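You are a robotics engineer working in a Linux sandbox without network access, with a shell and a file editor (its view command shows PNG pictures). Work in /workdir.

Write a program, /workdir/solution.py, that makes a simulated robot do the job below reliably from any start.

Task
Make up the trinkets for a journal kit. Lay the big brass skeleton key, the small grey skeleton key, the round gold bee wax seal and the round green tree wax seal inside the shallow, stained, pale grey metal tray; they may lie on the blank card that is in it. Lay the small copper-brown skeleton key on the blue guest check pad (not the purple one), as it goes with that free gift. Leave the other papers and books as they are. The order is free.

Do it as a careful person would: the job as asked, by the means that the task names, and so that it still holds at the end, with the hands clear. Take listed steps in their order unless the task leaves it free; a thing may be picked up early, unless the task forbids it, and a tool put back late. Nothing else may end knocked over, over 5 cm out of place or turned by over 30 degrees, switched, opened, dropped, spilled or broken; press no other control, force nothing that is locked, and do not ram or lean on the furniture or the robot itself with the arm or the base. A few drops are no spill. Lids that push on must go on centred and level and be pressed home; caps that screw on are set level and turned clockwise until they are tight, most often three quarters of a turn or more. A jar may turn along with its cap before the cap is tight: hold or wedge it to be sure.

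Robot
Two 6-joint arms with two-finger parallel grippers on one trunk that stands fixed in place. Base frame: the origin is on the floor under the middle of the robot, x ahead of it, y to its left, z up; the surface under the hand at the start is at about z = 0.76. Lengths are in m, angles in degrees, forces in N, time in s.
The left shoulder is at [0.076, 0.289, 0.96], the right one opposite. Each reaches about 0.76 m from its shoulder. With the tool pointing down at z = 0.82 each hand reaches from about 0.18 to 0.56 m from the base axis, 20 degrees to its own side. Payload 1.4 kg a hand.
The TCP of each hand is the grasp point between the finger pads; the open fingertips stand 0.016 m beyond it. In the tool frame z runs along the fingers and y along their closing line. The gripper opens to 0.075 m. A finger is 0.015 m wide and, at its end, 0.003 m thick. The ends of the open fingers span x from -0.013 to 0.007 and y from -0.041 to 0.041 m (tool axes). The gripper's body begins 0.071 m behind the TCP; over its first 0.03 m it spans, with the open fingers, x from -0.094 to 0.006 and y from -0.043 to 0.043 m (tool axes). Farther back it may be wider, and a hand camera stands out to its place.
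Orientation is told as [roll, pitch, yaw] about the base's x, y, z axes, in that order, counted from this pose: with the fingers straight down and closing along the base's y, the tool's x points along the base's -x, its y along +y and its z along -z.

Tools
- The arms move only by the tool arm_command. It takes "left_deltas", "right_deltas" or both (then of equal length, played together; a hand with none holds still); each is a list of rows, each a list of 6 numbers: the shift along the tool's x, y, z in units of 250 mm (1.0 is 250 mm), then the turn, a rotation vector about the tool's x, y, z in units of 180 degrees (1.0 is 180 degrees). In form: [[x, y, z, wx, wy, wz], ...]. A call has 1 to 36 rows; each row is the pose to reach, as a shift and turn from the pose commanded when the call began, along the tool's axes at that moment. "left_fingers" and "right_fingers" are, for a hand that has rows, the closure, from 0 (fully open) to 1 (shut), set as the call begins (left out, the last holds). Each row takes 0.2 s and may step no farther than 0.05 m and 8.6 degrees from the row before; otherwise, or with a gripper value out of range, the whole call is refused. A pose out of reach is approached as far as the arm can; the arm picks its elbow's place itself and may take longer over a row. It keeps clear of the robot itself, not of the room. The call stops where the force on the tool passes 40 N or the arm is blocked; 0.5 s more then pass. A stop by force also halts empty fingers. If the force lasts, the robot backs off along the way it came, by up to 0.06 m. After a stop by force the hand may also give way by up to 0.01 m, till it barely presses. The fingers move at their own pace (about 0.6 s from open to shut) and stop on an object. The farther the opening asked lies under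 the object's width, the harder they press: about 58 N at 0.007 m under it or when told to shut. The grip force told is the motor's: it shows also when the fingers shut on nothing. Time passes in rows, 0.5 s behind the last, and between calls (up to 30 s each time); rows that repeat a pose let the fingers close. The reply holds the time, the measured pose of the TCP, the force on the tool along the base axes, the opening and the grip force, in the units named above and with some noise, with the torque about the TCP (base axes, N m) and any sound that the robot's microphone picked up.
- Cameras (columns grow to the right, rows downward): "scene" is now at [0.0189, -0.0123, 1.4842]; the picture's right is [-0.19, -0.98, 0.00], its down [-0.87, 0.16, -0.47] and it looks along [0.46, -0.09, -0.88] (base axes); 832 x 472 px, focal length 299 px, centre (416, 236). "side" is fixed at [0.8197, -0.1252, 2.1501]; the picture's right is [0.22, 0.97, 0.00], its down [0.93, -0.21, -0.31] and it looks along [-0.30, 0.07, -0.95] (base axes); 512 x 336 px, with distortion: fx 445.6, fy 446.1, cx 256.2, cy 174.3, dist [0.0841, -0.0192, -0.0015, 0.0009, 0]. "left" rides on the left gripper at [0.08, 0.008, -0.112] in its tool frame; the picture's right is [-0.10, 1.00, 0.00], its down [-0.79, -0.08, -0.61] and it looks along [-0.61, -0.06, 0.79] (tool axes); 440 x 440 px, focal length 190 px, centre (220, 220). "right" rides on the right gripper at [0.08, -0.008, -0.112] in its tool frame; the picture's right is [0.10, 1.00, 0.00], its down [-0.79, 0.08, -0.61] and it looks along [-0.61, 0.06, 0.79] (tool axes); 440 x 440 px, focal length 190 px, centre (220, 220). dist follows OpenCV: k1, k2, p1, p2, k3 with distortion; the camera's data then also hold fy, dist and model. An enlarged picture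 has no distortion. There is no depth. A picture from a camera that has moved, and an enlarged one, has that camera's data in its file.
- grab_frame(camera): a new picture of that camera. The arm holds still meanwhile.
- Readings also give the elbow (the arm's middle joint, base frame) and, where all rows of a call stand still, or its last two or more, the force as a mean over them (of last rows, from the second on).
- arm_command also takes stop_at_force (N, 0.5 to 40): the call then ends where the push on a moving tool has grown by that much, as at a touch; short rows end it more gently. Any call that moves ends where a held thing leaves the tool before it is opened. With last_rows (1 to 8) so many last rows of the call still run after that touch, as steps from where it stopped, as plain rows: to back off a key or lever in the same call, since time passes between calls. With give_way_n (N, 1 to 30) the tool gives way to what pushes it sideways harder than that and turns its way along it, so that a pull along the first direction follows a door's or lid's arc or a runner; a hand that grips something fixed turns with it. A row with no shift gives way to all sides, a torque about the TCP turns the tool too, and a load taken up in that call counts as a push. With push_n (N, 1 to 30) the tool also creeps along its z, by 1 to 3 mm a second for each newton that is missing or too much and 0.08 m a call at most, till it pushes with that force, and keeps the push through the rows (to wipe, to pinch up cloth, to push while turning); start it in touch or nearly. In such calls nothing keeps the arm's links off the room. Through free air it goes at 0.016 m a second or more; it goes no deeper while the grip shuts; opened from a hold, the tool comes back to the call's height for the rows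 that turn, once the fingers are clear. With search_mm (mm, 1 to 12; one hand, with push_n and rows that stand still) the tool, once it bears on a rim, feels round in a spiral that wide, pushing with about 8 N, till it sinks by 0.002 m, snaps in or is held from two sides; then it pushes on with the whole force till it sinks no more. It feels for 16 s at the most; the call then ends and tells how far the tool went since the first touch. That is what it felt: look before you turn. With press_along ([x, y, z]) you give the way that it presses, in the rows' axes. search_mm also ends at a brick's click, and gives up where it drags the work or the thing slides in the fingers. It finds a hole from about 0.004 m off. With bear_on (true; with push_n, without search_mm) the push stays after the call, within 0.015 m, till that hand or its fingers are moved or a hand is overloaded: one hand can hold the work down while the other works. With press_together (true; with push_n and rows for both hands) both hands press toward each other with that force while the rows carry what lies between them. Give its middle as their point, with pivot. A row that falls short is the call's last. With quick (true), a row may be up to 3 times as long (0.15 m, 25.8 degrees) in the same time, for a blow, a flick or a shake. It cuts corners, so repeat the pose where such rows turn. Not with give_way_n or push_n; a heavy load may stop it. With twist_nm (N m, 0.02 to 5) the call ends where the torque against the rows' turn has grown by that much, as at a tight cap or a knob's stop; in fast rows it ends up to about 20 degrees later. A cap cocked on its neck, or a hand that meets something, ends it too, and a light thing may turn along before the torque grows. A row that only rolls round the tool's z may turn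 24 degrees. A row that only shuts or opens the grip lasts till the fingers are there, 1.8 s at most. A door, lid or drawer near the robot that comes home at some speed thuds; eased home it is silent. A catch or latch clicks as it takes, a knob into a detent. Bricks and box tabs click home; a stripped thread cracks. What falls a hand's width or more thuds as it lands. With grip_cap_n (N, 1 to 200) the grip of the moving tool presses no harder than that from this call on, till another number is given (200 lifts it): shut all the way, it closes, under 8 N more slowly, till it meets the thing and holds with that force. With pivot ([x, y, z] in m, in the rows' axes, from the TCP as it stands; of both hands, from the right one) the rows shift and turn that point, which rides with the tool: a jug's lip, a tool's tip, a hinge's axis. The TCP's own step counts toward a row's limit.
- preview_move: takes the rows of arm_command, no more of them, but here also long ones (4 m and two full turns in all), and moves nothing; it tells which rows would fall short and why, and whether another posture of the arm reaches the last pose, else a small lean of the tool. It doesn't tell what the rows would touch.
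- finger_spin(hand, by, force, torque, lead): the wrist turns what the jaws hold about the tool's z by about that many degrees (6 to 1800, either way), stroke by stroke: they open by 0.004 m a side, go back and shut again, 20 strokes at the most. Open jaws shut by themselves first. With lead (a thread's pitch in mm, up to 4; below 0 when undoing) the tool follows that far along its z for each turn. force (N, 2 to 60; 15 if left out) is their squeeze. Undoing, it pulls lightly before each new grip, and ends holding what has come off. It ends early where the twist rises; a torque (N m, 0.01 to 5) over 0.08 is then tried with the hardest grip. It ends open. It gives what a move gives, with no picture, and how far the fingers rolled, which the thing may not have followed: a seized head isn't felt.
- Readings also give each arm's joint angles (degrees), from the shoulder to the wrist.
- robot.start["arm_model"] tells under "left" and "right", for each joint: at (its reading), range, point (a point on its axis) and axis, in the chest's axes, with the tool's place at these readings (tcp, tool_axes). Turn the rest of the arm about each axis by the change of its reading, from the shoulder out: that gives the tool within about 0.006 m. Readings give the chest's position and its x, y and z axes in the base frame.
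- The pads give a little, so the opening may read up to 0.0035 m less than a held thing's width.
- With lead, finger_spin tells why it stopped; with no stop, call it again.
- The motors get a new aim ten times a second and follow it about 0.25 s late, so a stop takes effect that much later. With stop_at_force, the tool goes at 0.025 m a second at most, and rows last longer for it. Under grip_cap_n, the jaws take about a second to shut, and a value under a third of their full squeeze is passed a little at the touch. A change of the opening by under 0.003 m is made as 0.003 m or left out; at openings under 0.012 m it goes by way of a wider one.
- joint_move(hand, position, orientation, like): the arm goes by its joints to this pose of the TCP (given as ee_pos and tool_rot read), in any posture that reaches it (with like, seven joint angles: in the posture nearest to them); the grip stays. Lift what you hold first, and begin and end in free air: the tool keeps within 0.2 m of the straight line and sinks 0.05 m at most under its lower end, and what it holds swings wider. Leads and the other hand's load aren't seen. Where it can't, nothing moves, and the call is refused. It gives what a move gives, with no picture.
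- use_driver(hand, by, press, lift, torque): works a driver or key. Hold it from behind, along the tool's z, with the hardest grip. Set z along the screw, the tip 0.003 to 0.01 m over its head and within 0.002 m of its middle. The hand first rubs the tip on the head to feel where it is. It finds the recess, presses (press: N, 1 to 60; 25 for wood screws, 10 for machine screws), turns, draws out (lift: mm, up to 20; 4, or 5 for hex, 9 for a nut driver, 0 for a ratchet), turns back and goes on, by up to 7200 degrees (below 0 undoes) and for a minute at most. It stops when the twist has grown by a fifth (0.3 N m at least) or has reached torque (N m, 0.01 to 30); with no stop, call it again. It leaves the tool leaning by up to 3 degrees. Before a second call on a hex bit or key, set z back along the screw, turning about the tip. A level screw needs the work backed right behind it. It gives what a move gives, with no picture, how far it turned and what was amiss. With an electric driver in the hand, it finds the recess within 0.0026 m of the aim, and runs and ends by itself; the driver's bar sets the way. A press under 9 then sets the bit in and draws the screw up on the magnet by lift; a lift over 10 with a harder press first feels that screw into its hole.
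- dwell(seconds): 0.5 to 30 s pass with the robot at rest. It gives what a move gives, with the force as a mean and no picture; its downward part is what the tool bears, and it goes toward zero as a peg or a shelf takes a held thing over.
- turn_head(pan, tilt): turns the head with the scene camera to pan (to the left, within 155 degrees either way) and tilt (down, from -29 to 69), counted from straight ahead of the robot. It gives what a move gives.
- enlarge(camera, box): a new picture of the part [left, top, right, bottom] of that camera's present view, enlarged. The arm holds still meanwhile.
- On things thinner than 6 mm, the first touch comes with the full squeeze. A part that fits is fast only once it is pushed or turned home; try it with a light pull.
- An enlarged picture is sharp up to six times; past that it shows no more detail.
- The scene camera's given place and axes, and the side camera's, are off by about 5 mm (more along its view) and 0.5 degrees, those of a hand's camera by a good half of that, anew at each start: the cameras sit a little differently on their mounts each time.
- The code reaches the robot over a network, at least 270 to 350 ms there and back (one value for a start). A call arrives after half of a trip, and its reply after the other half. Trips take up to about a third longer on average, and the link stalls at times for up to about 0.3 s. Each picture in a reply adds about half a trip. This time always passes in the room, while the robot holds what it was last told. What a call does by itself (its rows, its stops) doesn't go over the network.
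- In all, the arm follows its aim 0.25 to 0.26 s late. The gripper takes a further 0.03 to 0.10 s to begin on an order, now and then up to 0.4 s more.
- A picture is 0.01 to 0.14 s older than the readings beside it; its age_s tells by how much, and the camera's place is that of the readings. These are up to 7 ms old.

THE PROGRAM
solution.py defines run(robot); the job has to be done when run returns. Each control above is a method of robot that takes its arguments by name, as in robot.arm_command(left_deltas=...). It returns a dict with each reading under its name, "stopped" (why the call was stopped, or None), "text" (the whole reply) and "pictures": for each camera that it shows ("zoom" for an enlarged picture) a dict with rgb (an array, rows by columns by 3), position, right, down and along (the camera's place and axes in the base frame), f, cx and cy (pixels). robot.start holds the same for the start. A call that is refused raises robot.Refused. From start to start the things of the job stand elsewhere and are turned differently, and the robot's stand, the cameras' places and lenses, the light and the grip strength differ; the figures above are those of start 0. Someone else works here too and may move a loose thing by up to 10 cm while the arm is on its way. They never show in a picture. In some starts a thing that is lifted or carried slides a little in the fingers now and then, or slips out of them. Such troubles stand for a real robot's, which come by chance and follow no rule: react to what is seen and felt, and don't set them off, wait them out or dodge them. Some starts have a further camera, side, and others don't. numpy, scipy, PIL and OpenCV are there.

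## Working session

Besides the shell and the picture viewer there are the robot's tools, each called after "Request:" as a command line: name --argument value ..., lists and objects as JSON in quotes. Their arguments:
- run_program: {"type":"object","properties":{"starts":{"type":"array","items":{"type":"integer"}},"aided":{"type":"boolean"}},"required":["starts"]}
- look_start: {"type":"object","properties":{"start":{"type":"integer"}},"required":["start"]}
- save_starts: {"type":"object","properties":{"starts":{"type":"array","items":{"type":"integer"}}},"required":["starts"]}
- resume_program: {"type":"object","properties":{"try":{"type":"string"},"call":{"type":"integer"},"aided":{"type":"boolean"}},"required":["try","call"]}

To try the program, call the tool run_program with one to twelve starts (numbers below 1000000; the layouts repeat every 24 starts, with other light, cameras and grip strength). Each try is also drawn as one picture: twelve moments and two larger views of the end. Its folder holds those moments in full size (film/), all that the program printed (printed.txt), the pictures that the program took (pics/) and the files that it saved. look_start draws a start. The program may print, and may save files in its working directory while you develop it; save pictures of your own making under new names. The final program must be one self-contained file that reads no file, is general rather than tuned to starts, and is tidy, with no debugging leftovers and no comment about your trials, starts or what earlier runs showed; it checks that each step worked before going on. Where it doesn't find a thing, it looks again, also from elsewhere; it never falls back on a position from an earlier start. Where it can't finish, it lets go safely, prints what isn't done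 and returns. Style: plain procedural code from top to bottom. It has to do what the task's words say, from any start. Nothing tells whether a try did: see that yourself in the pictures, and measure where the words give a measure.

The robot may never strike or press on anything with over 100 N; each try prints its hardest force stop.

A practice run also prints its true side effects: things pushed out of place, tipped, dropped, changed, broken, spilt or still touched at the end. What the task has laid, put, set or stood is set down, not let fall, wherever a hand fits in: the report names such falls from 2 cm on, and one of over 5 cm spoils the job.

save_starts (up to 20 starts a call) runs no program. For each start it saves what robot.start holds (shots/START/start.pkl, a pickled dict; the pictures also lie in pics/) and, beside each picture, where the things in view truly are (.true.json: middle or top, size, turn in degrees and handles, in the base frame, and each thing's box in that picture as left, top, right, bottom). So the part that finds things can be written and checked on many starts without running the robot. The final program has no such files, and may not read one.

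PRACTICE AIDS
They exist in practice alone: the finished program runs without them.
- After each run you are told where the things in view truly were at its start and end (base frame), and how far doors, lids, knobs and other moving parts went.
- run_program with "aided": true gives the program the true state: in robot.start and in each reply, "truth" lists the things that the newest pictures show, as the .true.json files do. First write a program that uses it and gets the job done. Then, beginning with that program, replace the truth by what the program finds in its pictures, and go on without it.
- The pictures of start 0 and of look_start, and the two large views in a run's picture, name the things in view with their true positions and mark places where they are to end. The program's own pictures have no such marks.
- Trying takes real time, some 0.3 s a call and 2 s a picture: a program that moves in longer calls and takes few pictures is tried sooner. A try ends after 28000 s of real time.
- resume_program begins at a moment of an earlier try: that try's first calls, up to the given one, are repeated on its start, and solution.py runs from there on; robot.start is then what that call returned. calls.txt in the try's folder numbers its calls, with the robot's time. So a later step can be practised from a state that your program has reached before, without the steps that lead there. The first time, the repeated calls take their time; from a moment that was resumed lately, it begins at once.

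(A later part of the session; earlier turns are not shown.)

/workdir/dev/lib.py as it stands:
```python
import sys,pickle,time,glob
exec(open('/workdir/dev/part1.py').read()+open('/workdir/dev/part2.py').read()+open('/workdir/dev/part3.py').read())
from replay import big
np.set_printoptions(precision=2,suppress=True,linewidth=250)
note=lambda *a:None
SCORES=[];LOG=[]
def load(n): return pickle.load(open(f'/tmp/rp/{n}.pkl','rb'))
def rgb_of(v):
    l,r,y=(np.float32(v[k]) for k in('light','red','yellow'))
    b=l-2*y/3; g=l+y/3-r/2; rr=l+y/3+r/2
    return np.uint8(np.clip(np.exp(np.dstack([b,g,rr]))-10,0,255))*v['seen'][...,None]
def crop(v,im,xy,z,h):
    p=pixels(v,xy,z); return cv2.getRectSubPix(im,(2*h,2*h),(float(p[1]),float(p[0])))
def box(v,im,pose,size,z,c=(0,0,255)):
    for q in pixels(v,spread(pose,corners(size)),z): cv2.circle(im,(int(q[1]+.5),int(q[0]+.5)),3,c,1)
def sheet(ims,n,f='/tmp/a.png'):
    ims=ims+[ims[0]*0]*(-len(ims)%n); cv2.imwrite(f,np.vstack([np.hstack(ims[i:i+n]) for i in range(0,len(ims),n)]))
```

Request:
run_program --starts '[123468,240006,360010,480017,600002,720000,840014,960015,48018,72021,96023,144008]'

```text
start 123468: the program ran to its end; ended at 297 s after 174 calls; force stops 0; side effects: none; picture: runs/034_start123468/film.png
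truly, at the start (base frame, m): brass skeleton key middle [0.423, 0.171, 0.765], turned 162.0 degrees; dyeing tray top [0.319, -0.019, 0.762], turned 92.0 degrees; bee wax seal middle [0.369, 0.28, 0.762], turned -60.0 degrees; tree wax seal middle [0.302, 0.307, 0.762], turned 101.0 degrees; small skeleton key middle [0.315, -0.22, 0.763], turned 99.0 degrees; small skeleton key middle [0.254, -0.212, 0.762], turned 78.0 degrees; guest check pad middle [0.63, -0.247, 0.771], turned -126.0 degrees; dyeing tray middle [0.319, -0.019, 0.767], turned 92.0 degrees; blank dyeing card middle [0.319, -0.019, 0.762], turned 95.0 degrees; sleigh envelope middle [0.604, -0.024, 0.765], turned -113.0 degrees; top check of the blue pad middle [0.625, -0.244, 0.774], turned to -0.0 degrees (shut 0.0, open 170.0); teddy bear envelope middle [0.643, -0.032, 0.765], turned -113.0 degrees; top check of the purple pad middle [0.633, -0.243, 0.767], turned to -0.0 degrees (shut 0.0, open 170.0); guest check pad middle [0.638, -0.245, 0.764], turned -115.0 degrees; grey receipt card middle [0.624, 0.063, 0.768], turned -92.0 degrees; black album cover middle [0.576, -0.381, 0.771], turned to -0.0 degrees (shut 0.0, open 178.0)
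truly, at the end (base frame, m): brass skeleton key middle [0.336, -0.006, 0.768], turned 93.0 degrees; dyeing tray top [0.319, -0.019, 0.762], turned 92.0 degrees; bee wax seal middle [0.288, -0.006, 0.764], turned -58.0 degrees; tree wax seal middle [0.285, -0.106, 0.764], turned 12.0 degrees; small skeleton key middle [0.387, -0.084, 0.765], turned 89.0 degrees; small skeleton key middle [0.616, -0.233, 0.776], turned -50.0 degrees; guest check pad middle [0.63, -0.247, 0.771], turned -126.0 degrees
truly, parts that move: top check of the blue pad turns from 0 (shut) to 170 (open) degrees: -0 at the start, -0 to -0 on the way, -0 at the end; top check of the purple pad turns from 0 (shut) to 170 (open) degrees: -0 at the start, -0 to -0 on the way, -0 at the end; black album cover turns from 0 (shut) to 178 (open) degrees: -0 at the start, -0 to -0 on the way, -0 at the end; red diamond book cover turns from 0 (shut) to 178 (open) degrees: -0 at the start, -0 to -0 on the way, -0 at the end
Done: both seals and two keys lie in the tray, and the copper key lies on the blue pad.

start 240006: the program ran to its end; ended at 303 s after 174 calls; force stops 0; side effects: none; picture: runs/034_start240006/film.png
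truly, at the start (base frame, m): brass skeleton key middle [0.464, 0.266, 0.765], turned 109.0 degrees; dyeing tray top [0.329, -0.09, 0.762], turned -21.0 degrees; bee wax seal middle [0.421, 0.143, 0.762], turned -38.0 degrees; tree wax seal middle [0.318, 0.288, 0.762], turned 171.0 degrees; small skeleton key middle [0.439, -0.354, 0.763], turned -130.0 degrees; small skeleton key middle [0.297, -0.269, 0.762], turned -41.0 degrees; guest check pad middle [0.63, -0.297, 0.771], turned -126.0 degrees; dyeing tray middle [0.329, -0.09, 0.767], turned -21.0 degrees; blank dyeing card middle [0.329, -0.09, 0.762], turned -18.0 degrees; manila tag card middle [0.624, 0.066, 0.767], turned -80.0 degrees; top check of the blue pad middle [0.625, -0.294, 0.774], turned to -0.0 degrees (shut 0.0, open 170.0); grey receipt card middle [0.624, 0.013, 0.768], turned -92.0 degrees; sleigh envelope middle [0.604, -0.074, 0.765], turned -113.0 degrees; top check of the purple pad middle [0.633, -0.293, 0.767], turned to -0.0 degrees (shut 0.0, open 170.0); guest check pad middle [0.638, -0.295, 0.764], turned -115.0 degrees; black album cover middle [0.576, -0.431, 0.771], turned to -0.0 degrees (shut 0.0, open 178.0)
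truly, at the end (base frame, m): brass skeleton key middle [0.329, -0.071, 0.768], turned 159.0 degrees; dyeing tray top [0.329, -0.09, 0.762], turned -21.0 degrees; bee wax seal middle [0.276, -0.115, 0.764], turned -32.0 degrees; tree wax seal middle [0.321, -0.133, 0.764], turned 161.0 degrees; small skeleton key middle [0.399, -0.153, 0.765], turned -119.0 degrees; small skeleton key middle [0.616, -0.284, 0.776], turned -50.0 degrees; guest check pad middle [0.63, -0.297, 0.771], turned -126.0 degrees
truly, parts that move: top check of the blue pad turns from 0 (shut) to 170 (open) degrees: -0 at the start, -0 to -0 on the way, -0 at the end; top check of the purple pad turns from 0 (shut) to 170 (open) degrees: -0 at the start, -0 to -0 on the way, -0 at the end; black album cover turns from 0 (shut) to 178 (open) degrees: -0 at the start, -0 to -0 on the way, -0 at the end; red diamond book cover turns from 0 (shut) to 178 (open) degrees: -0 at the start, -0 to -0 on the way, -0 at the end
Done: both seals and two keys lie in the tray, and the copper key lies on the blue pad.

start 360010: the program ran to its end; ended at 317 s after 184 calls; force stops 0; side effects: none; picture: runs/034_start360010/film.png
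truly, at the start (base frame, m): brass skeleton key middle [0.481, 0.152, 0.765], turned 90.0 degrees; dyeing tray top [0.305, -0.102, 0.762], turned -85.0 degrees; bee wax seal middle [0.311, 0.055, 0.762], turned 176.0 degrees; tree wax seal middle [0.282, 0.177, 0.762], turned 131.0 degrees; small skeleton key middle [0.414, -0.321, 0.763], turned -77.0 degrees; small skeleton key middle [0.269, -0.266, 0.762], turned -159.0 degrees; guest check pad middle [0.63, -0.297, 0.771], turned -126.0 degrees; dyeing tray middle [0.305, -0.102, 0.767], turned -85.0 degrees; blank dyeing card middle [0.305, -0.102, 0.762], turned -82.0 degrees; black album cover middle [0.576, -0.431, 0.771], turned to -0.0 degrees (shut 0.0, open 178.0); top check of the blue pad middle [0.625, -0.294, 0.774], turned to -0.0 degrees (shut 0.0, open 170.0); black album middle [0.576, -0.434, 0.766], turned 88.0 degrees; top check of the purple pad middle [0.633, -0.293, 0.767], turned to -0.0 degrees (shut 0.0, open 170.0); guest check pad middle [0.638, -0.295, 0.764], turned -115.0 degrees; sleigh envelope middle [0.604, -0.074, 0.765], turned -113.0 degrees; teddy bear envelope middle [0.643, -0.082, 0.765], turned -113.0 degrees
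truly, at the end (base frame, m): brass skeleton key middle [0.324, -0.079, 0.768], turned 91.0 degrees; dyeing tray top [0.305, -0.102, 0.762], turned -85.0 degrees; bee wax seal middle [0.266, -0.054, 0.764], turned 166.0 degrees; tree wax seal middle [0.264, -0.11, 0.764], turned 92.0 degrees; small skeleton key middle [0.377, -0.159, 0.765], turned -86.0 degrees; small skeleton key middle [0.613, -0.282, 0.776], turned 123.0 degrees; guest check pad middle [0.63, -0.297, 0.771], turned -126.0 degrees
truly, parts that move: black album cover turns from 0 (shut) to 178 (open) degrees: -0 at the start, -0 to -0 on the way, -0 at the end; top check of the blue pad turns from 0 (shut) to 170 (open) degrees: -0 at the start, -0 to -0 on the way, -0 at the end; top check of the purple pad turns from 0 (shut) to 170 (open) degrees: -0 at the start, -0 to -0 on the way, -0 at the end; red diamond book cover turns from 0 (shut) to 178 (open) degrees: -0 at the start, -0 to -0 on the way, -0 at the end
Done: both seals and two keys lie in the tray, and the copper key lies on the blue pad.

start 480017: the program ran to its end; ended at 284 s after 171 calls; force stops 0; side effects: none; picture: runs/034_start480017/film.png
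truly, at the start (base frame, m): brass skeleton key middle [0.318, 0.294, 0.765], turned 172.0 degrees; dyeing tray top [0.365, -0.001, 0.762], turned 88.0 degrees; bee wax seal middle [0.431, 0.189, 0.762], turned -152.0 degrees; tree wax seal middle [0.212, 0.141, 0.762], turned 40.0 degrees; small skeleton key middle [0.405, -0.248, 0.763], turned -176.0 degrees; small skeleton key middle [0.215, -0.271, 0.762], turned 11.0 degrees; guest check pad middle [0.58, -0.247, 0.771], turned -126.0 degrees; dyeing tray middle [0.365, -0.001, 0.767], turned 88.0 degrees; blank dyeing card middle [0.365, -0.001, 0.762], turned 91.0 degrees; manila tag card middle [0.574, 0.116, 0.767], turned -80.0 degrees; grey receipt card middle [0.574, 0.063, 0.768], turned -92.0 degrees; sleigh envelope middle [0.554, -0.024, 0.765], turned -113.0 degrees; postage stamp middle [0.606, 0.091, 0.77], turned -125.0 degrees; top check of the blue pad middle [0.575, -0.244, 0.774], turned to -0.0 degrees (shut 0.0, open 170.0); postage stamp middle [0.611, 0.068, 0.771], turned -111.0 degrees; top check of the purple pad middle [0.583, -0.243, 0.767], turned to -0.0 degrees (shut 0.0, open 170.0)
truly, at the end (base frame, m): brass skeleton key middle [0.348, 0.019, 0.768], turned 92.0 degrees; dyeing tray top [0.365, -0.001, 0.762], turned 88.0 degrees; bee wax seal middle [0.402, 0.053, 0.764], turned 139.0 degrees; tree wax seal middle [0.408, 0.001, 0.764], turned -42.0 degrees; small skeleton key middle [0.382, -0.089, 0.765], turned -176.0 degrees; small skeleton key middle [0.56, -0.233, 0.776], turned 112.0 degrees; guest check pad middle [0.58, -0.248, 0.771], turned -126.0 degrees
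truly, parts that move: top check of the blue pad turns from 0 (shut) to 170 (open) degrees: -0 at the start, -0 to -0 on the way, -0 at the end; top check of the purple pad turns from 0 (shut) to 170 (open) degrees: -0 at the start, -0 to -0 on the way, -0 at the end; black album cover turns from 0 (shut) to 178 (open) degrees: -0 at the start, -0 to -0 on the way, -0 at the end; red diamond book cover turns from 0 (shut) to 178 (open) degrees: -0 at the start, -0 to -0 on the way, -0 at the end
Done: both seals and two keys lie in the tray, and the copper key lies on the blue pad.

start 600002: the program ran to its end; ended at 291 s after 160 calls; force stops 0; side effects: none; picture: runs/034_start600002/film.png
truly, at the start (base frame, m): brass skeleton key middle [0.481, 0.231, 0.765], turned -95.0 degrees; dyeing tray top [0.365, -0.026, 0.762], turned -152.0 degrees; bee wax seal middle [0.318, 0.254, 0.762], turned -178.0 degrees; tree wax seal middle [0.266, 0.249, 0.762], turned 67.0 degrees; small skeleton key middle [0.425, -0.239, 0.763], turned 106.0 degrees; small skeleton key middle [0.254, -0.232, 0.762], turned -137.0 degrees; guest check pad middle [0.63, -0.247, 0.771], turned -126.0 degrees; dyeing tray middle [0.365, -0.026, 0.767], turned -152.0 degrees; blank dyeing card middle [0.365, -0.026, 0.762], turned -149.0 degrees; top check of the blue pad middle [0.625, -0.244, 0.774], turned to -0.0 degrees (shut 0.0, open 170.0); top check of the purple pad middle [0.633, -0.243, 0.767], turned to -0.0 degrees (shut 0.0, open 170.0); black album cover middle [0.576, -0.381, 0.771], turned to -0.0 degrees (shut 0.0, open 178.0); guest check pad middle [0.638, -0.245, 0.764], turned -115.0 degrees; black album middle [0.576, -0.384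, 0.766], turned 88.0 degrees; sleigh envelope middle [0.604, -0.024, 0.765], turned -113.0 degrees; teddy bear envelope middle [0.643, -0.032, 0.765], turned -113.0 degrees
truly, at the end (base frame, m): brass skeleton key middle [0.367, -0.001, 0.768], turned -145.0 degrees; dyeing tray top [0.365, -0.026, 0.762], turned -152.0 degrees; bee wax seal middle [0.426, -0.031, 0.764], turned 51.0 degrees; tree wax seal middle [0.376, -0.06, 0.764], turned 109.0 degrees; small skeleton key middle [0.303, -0.088, 0.765], turned 127.0 degrees; small skeleton key middle [0.62, -0.237, 0.776], turned 124.0 degrees; guest check pad middle [0.63, -0.247, 0.771], turned -126.0 degrees
truly, parts that move: top check of the blue pad turns from 0 (shut) to 170 (open) degrees: -0 at the start, -0 to -0 on the way, -0 at the end; top check of the purple pad turns from 0 (shut) to 170 (open) degrees: -0 at the start, -0 to -0 on the way, -0 at the end; black album cover turns from 0 (shut) to 178 (open) degrees: -0 at the start, -0 to -0 on the way, -0 at the end; red diamond book cover turns from 0 (shut) to 178 (open) degrees: -0 at the start, -0 to -0 on the way, -0 at the end
Done: both seals and two keys lie in the tray, and the copper key lies on the blue pad.

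start 720000: the program ran to its end; ended at 273 s after 157 calls; force stops 0; side effects: none; picture: runs/034_start720000/film.png
truly, at the start (base frame, m): brass skeleton key middle [0.461, 0.234, 0.765], turned 64.0 degrees; dyeing tray top [0.345, -0.075, 0.762], turned -101.0 degrees; bee wax seal middle [0.329, 0.142, 0.762], turned -9.0 degrees; tree wax seal middle [0.241, 0.215, 0.762], turned 167.0 degrees; small skeleton key middle [0.455, -0.312, 0.763], turned -77.0 degrees; small skeleton key middle [0.297, -0.335, 0.762], turned -36.0 degrees; guest check pad middle [0.63, -0.297, 0.771], turned -126.0 degrees; dyeing tray middle [0.345, -0.075, 0.767], turned -101.0 degrees; blank dyeing card middle [0.345, -0.075, 0.762], turned -98.0 degrees; sleigh envelope middle [0.604, -0.074, 0.765], turned -113.0 degrees; top check of the blue pad middle [0.625, -0.294, 0.774], turned to -0.0 degrees (shut 0.0, open 170.0); top check of the purple pad middle [0.633, -0.293, 0.767], turned to -0.0 degrees (shut 0.0, open 170.0); guest check pad middle [0.638, -0.295, 0.764], turned -115.0 degrees; teddy bear envelope middle [0.643, -0.082, 0.765], turned -113.0 degrees
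truly, at the end (base frame, m): brass skeleton key middle [0.362, -0.06, 0.768], turned 54.0 degrees; dyeing tray top [0.345, -0.075, 0.762], turned -101.0 degrees; bee wax seal middle [0.335, -0.005, 0.764], turned 1.0 degrees; tree wax seal middle [0.31, -0.051, 0.764], turned 46.0 degrees; small skeleton key middle [0.36, -0.171, 0.765], turned -6.0 degrees; small skeleton key middle [0.618, -0.283, 0.776], turned -45.0 degrees; guest check pad middle [0.63, -0.297, 0.771], turned -126.0 degrees
truly, parts that move: top check of the blue pad turns from 0 (shut) to 170 (open) degrees: -0 at the start, -0 to -0 on the way, -0 at the end; top check of the purple pad turns from 0 (shut) to 170 (open) degrees: -0 at the start, -0 to -0 on the way, -0 at the end; red diamond book cover turns from 0 (shut) to 178 (open) degrees: -0 at the start, -0 to -0 on the way, -0 at the end; black album cover turns from 0 (shut) to 178 (open) degrees: -0 at the start, -0 to -0 on the way, -0 at the end
Done: both seals and two keys lie in the tray, and the copper key lies on the blue pad.

start 840014: the program ran to its end; ended at 297 s after 164 calls; force stops 0; side effects: none; picture: runs/034_start840014/film.png
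truly, at the start (base frame, m): brass skeleton key middle [0.357, 0.242, 0.765], turned 25.0 degrees; dyeing tray top [0.328, -0.026, 0.762], turned 11.0 degrees; bee wax seal middle [0.437, 0.15, 0.762], turned -58.0 degrees; tree wax seal middle [0.439, 0.352, 0.762], turned 137.0 degrees; small skeleton key middle [0.322, -0.201, 0.763], turned 161.0 degrees; small skeleton key middle [0.376, -0.339, 0.762], turned 129.0 degrees; guest check pad middle [0.63, -0.247, 0.771], turned -126.0 degrees; dyeing tray middle [0.328, -0.026, 0.767], turned 11.0 degrees; blank dyeing card middle [0.328, -0.026, 0.762], turned 14.0 degrees; manila tag card middle [0.624, 0.116, 0.767], turned -80.0 degrees; top check of the blue pad middle [0.625, -0.244, 0.774], turned to -0.0 degrees (shut 0.0, open 170.0); grey receipt card middle [0.624, 0.063, 0.768], turned -92.0 degrees; top check of the purple pad middle [0.633, -0.243, 0.767], turned to -0.0 degrees (shut 0.0, open 170.0); guest check pad middle [0.638, -0.245, 0.764], turned -115.0 degrees; black album cover middle [0.576, -0.381, 0.771], turned to -0.0 degrees (shut 0.0, open 178.0); black album middle [0.576, -0.384, 0.766], turned 88.0 degrees
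truly, at the end (base frame, m): brass skeleton key middle [0.323, -0.007, 0.768], turned 16.0 degrees; dyeing tray top [0.328, -0.026, 0.762], turned 11.0 degrees; bee wax seal middle [0.348, -0.062, 0.764], turned -38.0 degrees; tree wax seal middle [0.3, -0.071, 0.764], turned 126.0 degrees; small skeleton key middle [0.292, 0.03, 0.765], turned -169.0 degrees; small skeleton key middle [0.605, -0.233, 0.776], turned 131.0 degrees; guest check pad middle [0.63, -0.247, 0.771], turned -126.0 degrees
truly, parts that move: top check of the blue pad turns from 0 (shut) to 170 (open) degrees: -0 at the start, -0 to -0 on the way, -0 at the end; top check of the purple pad turns from 0 (shut) to 170 (open) degrees: -0 at the start, -0 to -0 on the way, -0 at the end; black album cover turns from 0 (shut) to 178 (open) degrees: -0 at the start, -0 to -0 on the way, -0 at the end; red diamond book cover turns from 0 (shut) to 178 (open) degrees: -0 at the start, -0 to -0 on the way, -0 at the end
Done: both seals and two keys lie in the tray, and the copper key lies on the blue pad.

start 960015: the program ran to its end; ended at 261 s after 153 calls; force stops 0; side effects: none; picture: runs/034_start960015/film.png
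truly, at the start (base frame, m): brass skeleton key middle [0.479, 0.328, 0.765], turned 64.0 degrees; dyeing tray top [0.327, -0.029, 0.762], turned -10.0 degrees; bee wax seal middle [0.307, 0.217, 0.762], turned -113.0 degrees; tree wax seal middle [0.349, 0.293, 0.762], turned -63.0 degrees; small skeleton key middle [0.45, -0.268, 0.763], turned -26.0 degrees; small skeleton key middle [0.376, -0.381, 0.762], turned -154.0 degrees; guest check pad middle [0.63, -0.247, 0.771], turned -126.0 degrees; dyeing tray middle [0.327, -0.029, 0.767], turned -10.0 degrees; blank dyeing card middle [0.327, -0.029, 0.762], turned -7.0 degrees; manila tag card middle [0.624, 0.116, 0.767], turned -80.0 degrees; grey receipt card middle [0.624, 0.063, 0.768], turned -92.0 degrees; sleigh envelope middle [0.604, -0.024, 0.765], turned -113.0 degrees; postage stamp middle [0.656, 0.091, 0.77], turned -125.0 degrees; postage stamp middle [0.661, 0.068, 0.771], turned -111.0 degrees; vellum stamp envelope middle [0.673, 0.085, 0.771], turned -97.0 degrees; postage stamp middle [0.671, 0.1, 0.77], turned -63.0 degrees
truly, at the end (base frame, m): brass skeleton key middle [0.343, -0.012, 0.768], turned -7.0 degrees; dyeing tray top [0.327, -0.029, 0.762], turned -10.0 degrees; bee wax seal middle [0.379, -0.073, 0.764], turned -44.0 degrees; tree wax seal middle [0.322, -0.065, 0.764], turned -74.0 degrees; small skeleton key middle [0.277, -0.089, 0.765], turned -15.0 degrees; small skeleton key middle [0.618, -0.235, 0.776], turned 129.0 degrees; guest check pad middle [0.63, -0.246, 0.771], turned -126.0 degrees
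truly, parts that move: top check of the blue pad turns from 0 (shut) to 170 (open) degrees: -0 at the start, -0 to -0 on the way, -0 at the end; top check of the purple pad turns from 0 (shut) to 170 (open) degrees: -0 at the start, -0 to -0 on the way, -0 at the end; black album cover turns from 0 (shut) to 178 (open) degrees: -0 at the start, -0 to -0 on the way, -0 at the end; red diamond book cover turns from 0 (shut) to 178 (open) degrees: -0 at the start, -0 to -0 on the way, -0 at the end
Done: both seals and two keys lie in the tray, and the copper key lies on the blue pad.

start 48018: the program ran to its end; ended at 277 s after 153 calls; force stops 0; side effects: none; picture: runs/034_start48018/film.png
truly, at the start (base frame, m): brass skeleton key middle [0.453, 0.323, 0.765], turned 17.0 degrees; dyeing tray top [0.386, 0.062, 0.762], turned -175.0 degrees; bee wax seal middle [0.34, 0.221, 0.762], turned -125.0 degrees; tree wax seal middle [0.237, 0.19, 0.762], turned -56.0 degrees; small skeleton key middle [0.472, -0.232, 0.763], turned 14.0 degrees; small skeleton key middle [0.268, -0.272, 0.762], turned 55.0 degrees; guest check pad middle [0.63, -0.247, 0.771], turned -126.0 degrees; dyeing tray middle [0.386, 0.062, 0.767], turned -175.0 degrees; blank dyeing card middle [0.386, 0.062, 0.762], turned -172.0 degrees; sleigh envelope middle [0.604, -0.024, 0.765], turned -113.0 degrees; teddy bear envelope middle [0.643, -0.032, 0.765], turned -113.0 degrees; grey receipt card middle [0.624, 0.063, 0.768], turned -92.0 degrees; top check of the blue pad middle [0.625, -0.244, 0.774], turned to -0.0 degrees (shut 0.0, open 170.0); top check of the purple pad middle [0.633, -0.243, 0.767], turned to -0.0 degrees (shut 0.0, open 170.0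); guest check pad middle [0.638, -0.245, 0.764], turned -115.0 degrees; cactus envelope middle [0.678, -0.044, 0.765], turned -114.0 degrees
truly, at the end (base frame, m): brass skeleton key middle [0.399, 0.081, 0.768], turned 8.0 degrees; dyeing tray top [0.386, 0.062, 0.762], turned -175.0 degrees; bee wax seal middle [0.42, 0.028, 0.764], turned -105.0 degrees; tree wax seal middle [0.304, 0.014, 0.764], turned -36.0 degrees; small skeleton key middle [0.36, -0.007, 0.765], turned 4.0 degrees; small skeleton key middle [0.617, -0.239, 0.776], turned -54.0 degrees; guest check pad middle [0.63, -0.247, 0.771], turned -126.0 degrees
truly, parts that move: top check of the blue pad turns from 0 (shut) to 170 (open) degrees: -0 at the start, -0 to -0 on the way, -0 at the end; top check of the purple pad turns from 0 (shut) to 170 (open) degrees: -0 at the start, -0 to -0 on the way, -0 at the end; black album cover turns from 0 (shut) to 178 (open) degrees: -0 at the start, -0 to -0 on the way, -0 at the end; red diamond book cover turns from 0 (shut) to 178 (open) degrees: -0 at the start, -0 to -0 on the way, -0 at the end
Done: both seals and two keys lie in the tray, and the copper key lies on the blue pad.

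start 72021: the program ran to its end; ended at 282 s after 160 calls; force stops 0; side effects: none; picture: runs/034_start72021/film.png
truly, at the start (base frame, m): brass skeleton key middle [0.438, 0.338, 0.765], turned 116.0 degrees; dyeing tray top [0.318, -0.057, 0.762], turned 1.0 degrees; bee wax seal middle [0.355, 0.132, 0.762], turned -57.0 degrees; tree wax seal middle [0.3, 0.239, 0.762], turned 40.0 degrees; small skeleton key middle [0.391, -0.216, 0.763], turned 134.0 degrees; small skeleton key middle [0.391, -0.332, 0.762], turned 56.0 degrees; guest check pad middle [0.63, -0.247, 0.771], turned -126.0 degrees; dyeing tray middle [0.318, -0.057, 0.767], turned 1.0 degrees; blank dyeing card middle [0.318, -0.057, 0.762], turned 4.0 degrees; sleigh envelope middle [0.604, -0.024, 0.765], turned -113.0 degrees; top check of the blue pad middle [0.625, -0.244, 0.774], turned to -0.0 degrees (shut 0.0, open 170.0); manila tag card middle [0.624, 0.116, 0.767], turned -80.0 degrees; top check of the purple pad middle [0.633, -0.243, 0.767], turned to -0.0 degrees (shut 0.0, open 170.0); grey receipt card middle [0.624, 0.063, 0.768], turned -92.0 degrees; guest check pad middle [0.638, -0.245, 0.764], turned -115.0 degrees; teddy bear envelope middle [0.643, -0.032, 0.765], turned -113.0 degrees
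truly, at the end (base frame, m): brass skeleton key middle [0.331, -0.038, 0.768], turned 177.0 degrees; dyeing tray top [0.318, -0.057, 0.762], turned 1.0 degrees; bee wax seal middle [0.307, -0.093, 0.764], turned -26.0 degrees; tree wax seal middle [0.373, -0.097, 0.764], turned 109.0 degrees; small skeleton key middle [0.344, -0.063, 0.765], turned 174.0 degrees; small skeleton key middle [0.617, -0.229, 0.776], turned -44.0 degrees; guest check pad middle [0.63, -0.247, 0.771], turned -126.0 degrees
truly, parts that move: top check of the blue pad turns from 0 (shut) to 170 (open) degrees: -0 at the start, -0 to -0 on the way, -0 at the end; top check of the purple pad turns from 0 (shut) to 170 (open) degrees: -0 at the start, -0 to -0 on the way, -0 at the end; black album cover turns from 0 (shut) to 178 (open) degrees: -0 at the start, -0 to -0 on the way, -0 at the end; red diamond book cover turns from 0 (shut) to 178 (open) degrees: -0 at the start, -0 to -0 on the way, -0 at the end
Done: both seals and two keys lie in the tray, and the copper key lies on the blue pad.

start 96023: the program ran to its end; ended at 315 s after 171 calls; force stops 0; side effects: none; picture: runs/034_start96023/film.png
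truly, at the start (base frame, m): brass skeleton key middle [0.384, 0.161, 0.765], turned 89.0 degrees; dyeing tray top [0.383, -0.049, 0.762], turned 6.0 degrees; bee wax seal middle [0.316, 0.114, 0.762], turned -55.0 degrees; tree wax seal middle [0.376, 0.278, 0.762], turned 112.0 degrees; small skeleton key middle [0.445, -0.317, 0.763], turned -116.0 degrees; small skeleton key middle [0.277, -0.206, 0.762], turned 69.0 degrees; guest check pad middle [0.63, -0.247, 0.771], turned -126.0 degrees; dyeing tray middle [0.383, -0.049, 0.767], turned 6.0 degrees; blank dyeing card middle [0.383, -0.049, 0.762], turned 9.0 degrees; top check of the blue pad middle [0.625, -0.244, 0.774], turned to -0.0 degrees (shut 0.0, open 170.0); top check of the purple pad middle [0.633, -0.243, 0.767], turned to -0.0 degrees (shut 0.0, open 170.0); sleigh envelope middle [0.604, -0.024, 0.765], turned -113.0 degrees; guest check pad middle [0.638, -0.245, 0.764], turned -115.0 degrees; black album cover middle [0.576, -0.381, 0.771], turned to -0.0 degrees (shut 0.0, open 178.0); black album middle [0.576, -0.384, 0.766], turned 88.0 degrees; teddy bear envelope middle [0.643, -0.032, 0.765], turned -113.0 degrees
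truly, at the end (base frame, m): brass skeleton key middle [0.393, -0.03, 0.768], turned -170.0 degrees; dyeing tray top [0.383, -0.049, 0.762], turned 6.0 degrees; bee wax seal middle [0.377, -0.095, 0.764], turned -23.0 degrees; tree wax seal middle [0.445, -0.086, 0.764], turned 161.0 degrees; small skeleton key middle [0.294, -0.087, 0.765], turned -75.0 degrees; small skeleton key middle [0.611, -0.232, 0.776], turned -39.0 degrees; guest check pad middle [0.63, -0.247, 0.771], turned -126.0 degrees
truly, parts that move: top check of the blue pad turns from 0 (shut) to 170 (open) degrees: -0 at the start, -0 to -0 on the way, -0 at the end; top check of the purple pad turns from 0 (shut) to 170 (open) degrees: -0 at the start, -0 to -0 on the way, -0 at the end; black album cover turns from 0 (shut) to 178 (open) degrees: -0 at the start, -0 to -0 on the way, -0 at the end; red diamond book cover turns from 0 (shut) to 178 (open) degrees: -0 at the start, -0 to -0 on the way, -0 at the end
Done: both seals and two keys lie in the tray, and the copper key lies on the blue pad.

start 144008: the program ran to its end; ended at 286 s after 165 calls; force stops 0; side effects: none; picture: runs/034_start144008/film.png
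truly, at the start (base frame, m): brass skeleton key middle [0.429, 0.236, 0.765], turned -42.0 degrees; dyeing tray top [0.368, -0.018, 0.762], turned 107.0 degrees; bee wax seal middle [0.302, 0.247, 0.762], turned 20.0 degrees; tree wax seal middle [0.459, 0.344, 0.762], turned 56.0 degrees; small skeleton key middle [0.361, -0.269, 0.763], turned 27.0 degrees; small skeleton key middle [0.27, -0.277, 0.762], turned 79.0 degrees; guest check pad middle [0.63, -0.247, 0.771], turned -126.0 degrees; dyeing tray middle [0.368, -0.018, 0.767], turned 107.0 degrees; blank dyeing card middle [0.368, -0.018, 0.762], turned 110.0 degrees; sleigh envelope middle [0.604, -0.024, 0.765], turned -113.0 degrees; top check of the blue pad middle [0.625, -0.244, 0.774], turned to -0.0 degrees (shut 0.0, open 170.0); top check of the purple pad middle [0.633, -0.243, 0.767], turned to -0.0 degrees (shut 0.0, open 170.0); manila tag card middle [0.624, 0.116, 0.767], turned -80.0 degrees; guest check pad middle [0.638, -0.245, 0.764], turned -115.0 degrees; grey receipt card middle [0.624, 0.063, 0.768], turned -92.0 degrees; teddy bear envelope middle [0.643, -0.032, 0.765], turned -113.0 degrees
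truly, at the end (base frame, m): brass skeleton key middle [0.381, 0.002, 0.768], turned -72.0 degrees; dyeing tray top [0.368, -0.018, 0.762], turned 107.0 degrees; bee wax seal middle [0.309, 0.023, 0.764], turned 90.0 degrees; tree wax seal middle [0.328, -0.025, 0.764], turned -16.0 degrees; small skeleton key middle [0.365, -0.114, 0.765], turned 17.0 degrees; small skeleton key middle [0.617, -0.234, 0.776], turned -51.0 degrees; guest check pad middle [0.63, -0.247, 0.771], turned -126.0 degrees
truly, parts that move: top check of the blue pad turns from 0 (shut) to 170 (open) degrees: -0 at the start, -0 to -0 on the way, -0 at the end; top check of the purple pad turns from 0 (shut) to 170 (open) degrees: -0 at the start, -0 to -0 on the way, -0 at the end; black album cover turns from 0 (shut) to 178 (open) degrees: -0 at the start, -0 to -0 on the way, -0 at the end; red diamond book cover turns from 0 (shut) to 178 (open) degrees: -0 at the start, -0 to -0 on the way, -0 at the end
Done: both seals and two keys lie in the tray, and the copper key lies on the blue pad.
```

```bash
cd /workdir; cmp solution.py dev/final_v3.py && echo same; wc -l solution.py; ls runs | grep '^034'; cd dev; for r in ../runs/034_*; do echo -n "$(basename $r): "; awk '{printf "%s ", substr($4,1,1)} END{print ""}' $r/calls.txt | tr -d ' ' | sed 's/tgee/ | /g'; done; for r in ../runs/034_*; do echo "== $r"; cat $r/printed.txt | tail -5; done
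```

```text
same
1088 solution.py
034_start123468
034_start144008
034_start240006
034_start360010
034_start480017
034_start48018
034_start600002
034_start720000
034_start72021
034_start840014
034_start960015
034_start96023
034_start123468: aeaaea | apaagagagaaaaaaaaaaa | apaagagaaaapagaaaaaaaaa | apaagagaaaapagaaaaaaaaa | apaagagaaaapagaaaaaaaaaa | apaagagaaaapagaaaaaaaa | apaagagaaaapagpagaaaaaaaaaaa | 
034_start144008: aeaaea | apaagagagaaaapagaaaaaaaaaaaa | apaagagaaaapagaaaaaaaaaaa | apaagagaaaapagaaaaaaaaa | apaagagaaaapagaaaaaaaa | apaagagaaaapagpagaaaaaaaaaaaaaaaaaaaa | 
034_start240006: aeaaea | apaagagaaaapagaaaaaaaaaaaa | apaagaa | apaagagaaaapagaaaaaaaaaaaaaaa | apaagagagaaaapagaaaaaaaaaaaa | apaagagaaaapagaaaaaaaaa | apaagagaaaapagaaaaaaaaaaaaa | 
034_start360010: aeaaea | apaagagagagaaaaaaaapagaaaaaaaaaaa | apaagagaaaaapagaaaaaaaaaaa | apaagagaaaapagaaaaaaaaa | apaagagaaaa | apaagagaaaaapagaaaaaaaaaaaa | apaagagaaaaapagaaaaaaaaaaaaaaa | 
034_start480017: aeaaea | apaagagaaaaapagaaaaaaaaaaa | apaagagaaaaapagaaaaaaaaaaa | apppppaagagagaaaapagaaaaaaaaaaaa | apaagagagaaaaapagaaaaaaaaaaa | appppaagagaaaapagaaaaaaaaaaaa | 
034_start48018: aeaaea | apaagagaaaapagaaaaaaaaaa | apaagagaaaapagaaaaaaaaa | apaagagaaaapagaaaaaaaaa | apaagagagaaaapagaaaaaaaaa | apaagagagaaaapagaaaaaaaaaaaa | 
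034_start600002: aeaaea | apaagagaaaaapagaaaaaaaaaa | apaagagaaaaapagaaaaaaaaaaaa | apaagagaaaapagaaaaaaaaaaaa | apaagagagaaaaapagaaaaaaaaaaa | apaagagaaapagaaaaaaaaaaa | 
034_start720000: aeaaea | apaagagagaaaapagaaaaaaaaaa | apaagagaaaapagaaaaaaaaaa | apaagagaaaapagaaaaaaaaa | apaagagagaaaapagaaaaaaaaa | apaagagagagaaaaapagaaaaaaaaaa | 
034_start72021: aeaaea | apaagagaaaaapagaaaaaaaaaaa | apaagagaaaaapagaaaaaaaaaaa | apaagagaaaapagaaaaaaaaaaa | apaagagaaaaapagaaaaaaaaaa | apaagagaaaaapagaaaaaaaaaaaaa | 
034_start840014: aeaaea | apaagagagaaaaaapagaaaaaaaaaaaa | apaagagaaaaapagaaaaaaaaa | apaagagagaaaaapagaaaaaaaaaaaa | apaagagaaaaapagaaaaaaaaaaa | apaagagaaaaapagaaaaaaaaaa | 
034_start960015: aeaaea | apaagagaaaapagaaaaaaaaa | apaagagagaaaapagaaaaaaaaaa | apaagagagaaaapagaaaaaaaa | apaagagaaaapagaaaaaaaaa | apaagagaaaapagaaaaaaaaaaaaa | 
034_start96023: aeaaea | apaagagaaaapagaaaaaaaaa | apaagagaaaa | apaagagaaaapagaaaaaaaa | apaagagaaaapagaaaaaaaaa | apaagagagaaaaapagaaaaaaaaaa | apaagagaaaaapagpagaaaaaaaaaaaaa | 
== ../runs/034_start123468
Done: both seals and two keys lie in the tray, and the copper key lies on the blue pad.
== ../runs/034_start144008
Done: both seals and two keys lie in the tray, and the copper key lies on the blue pad.
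== ../runs/034_start240006
Done: both seals and two keys lie in the tray, and the copper key lies on the blue pad.
== ../runs/034_start360010
Done: both seals and two keys lie in the tray, and the copper key lies on the blue pad.
== ../runs/034_start480017
Done: both seals and two keys lie in the tray, and the copper key lies on the blue pad.
== ../runs/034_start48018
Done: both seals and two keys lie in the tray, and the copper key lies on the blue pad.
== ../runs/034_start600002
Done: both seals and two keys lie in the tray, and the copper key lies on the blue pad.
== ../runs/034_start720000
Done: both seals and two keys lie in the tray, and the copper key lies on the blue pad.
== ../runs/034_start72021
Done: both seals and two keys lie in the tray, and the copper key lies on the blue pad.
== ../runs/034_start840014
Done: both seals and two keys lie in the tray, and the copper key lies on the blue pad.
== ../runs/034_start960015
Done: both seals and two keys lie in the tray, and the copper key lies on the blue pad.
== ../runs/034_start96023
Done: both seals and two keys lie in the tray, and the copper key lies on the blue pad.
```

```bash
cd /workdir/dev; cat maps.py; ls ../runs/034_start123468 | head -30
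```

```text
"""maps.py last run... | all run : top-down head maps rebuilt from a run's pictures"""
from lib import *
import json,os
def surveys(run):
    fs=sorted(glob.glob(f'/workdir/runs/{run}/pics/*.png'),key=lambda f:int(os.path.basename(f).split('_')[0]));out=[];cur=None
    for f in fs:
        n,k=os.path.basename(f)[:-4].split('_')
        if k=='scene' and int(n)>0: cur=[];out.append((int(n),cur))
        elif k=='zoom' and cur is not None: cur.append(f)
        else: cur=None
    return out
def build(fs):
    sh=[]
    for f in fs:
        p=json.load(open(f[:-4]+'.json'));p['rgb']=cv2.imread(f)[...,::-1];sh.append(head_shot(p))
    return flatten(sh,DESK_Z)
if __name__=='__main__':
    ims=[]
    for run in sys.argv[2:]:
        S=surveys(run)
        for n,fs in (S[-1:] if sys.argv[1]=='last' else S):
            im=rgb_of(build(fs))
            im=im[60:612,480:1080] if sys.argv[1]=='last' else cv2.resize(im[60:612,230:1130],None,fx=.42,fy=.42,interpolation=cv2.INTER_AREA)
            if sys.argv[1]=='last': im=cv2.resize(im,None,fx=.8,fy=.8,interpolation=cv2.INTER_AREA)
            im=im.copy();cv2.putText(im,f'{run} {n}',(4,14),0,.5,(0,255,255),1);ims.append(im)
    sheet(ims,3 if sys.argv[1]=='last' else 4)
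calls.txt
film
film.png
pics
printed.txt
solution.py
```

```bash
cd /workdir/dev; python maps.py last 034_start123468 034_start240006 034_start360010 034_start480017 034_start600002 034_start720000 && cp /tmp/a.png /tmp/end1.png; python maps.py last 034_start840014 034_start960015 034_start48018 034_start72021 034_start96023 034_start144008 && cp /tmp/a.png /tmp/end2.png; python maps.py all 034_start123468 034_start360010 034_start96023 034_start240006 && cp /tmp/a.png /tmp/seq.png
```

```text
(no output)
```

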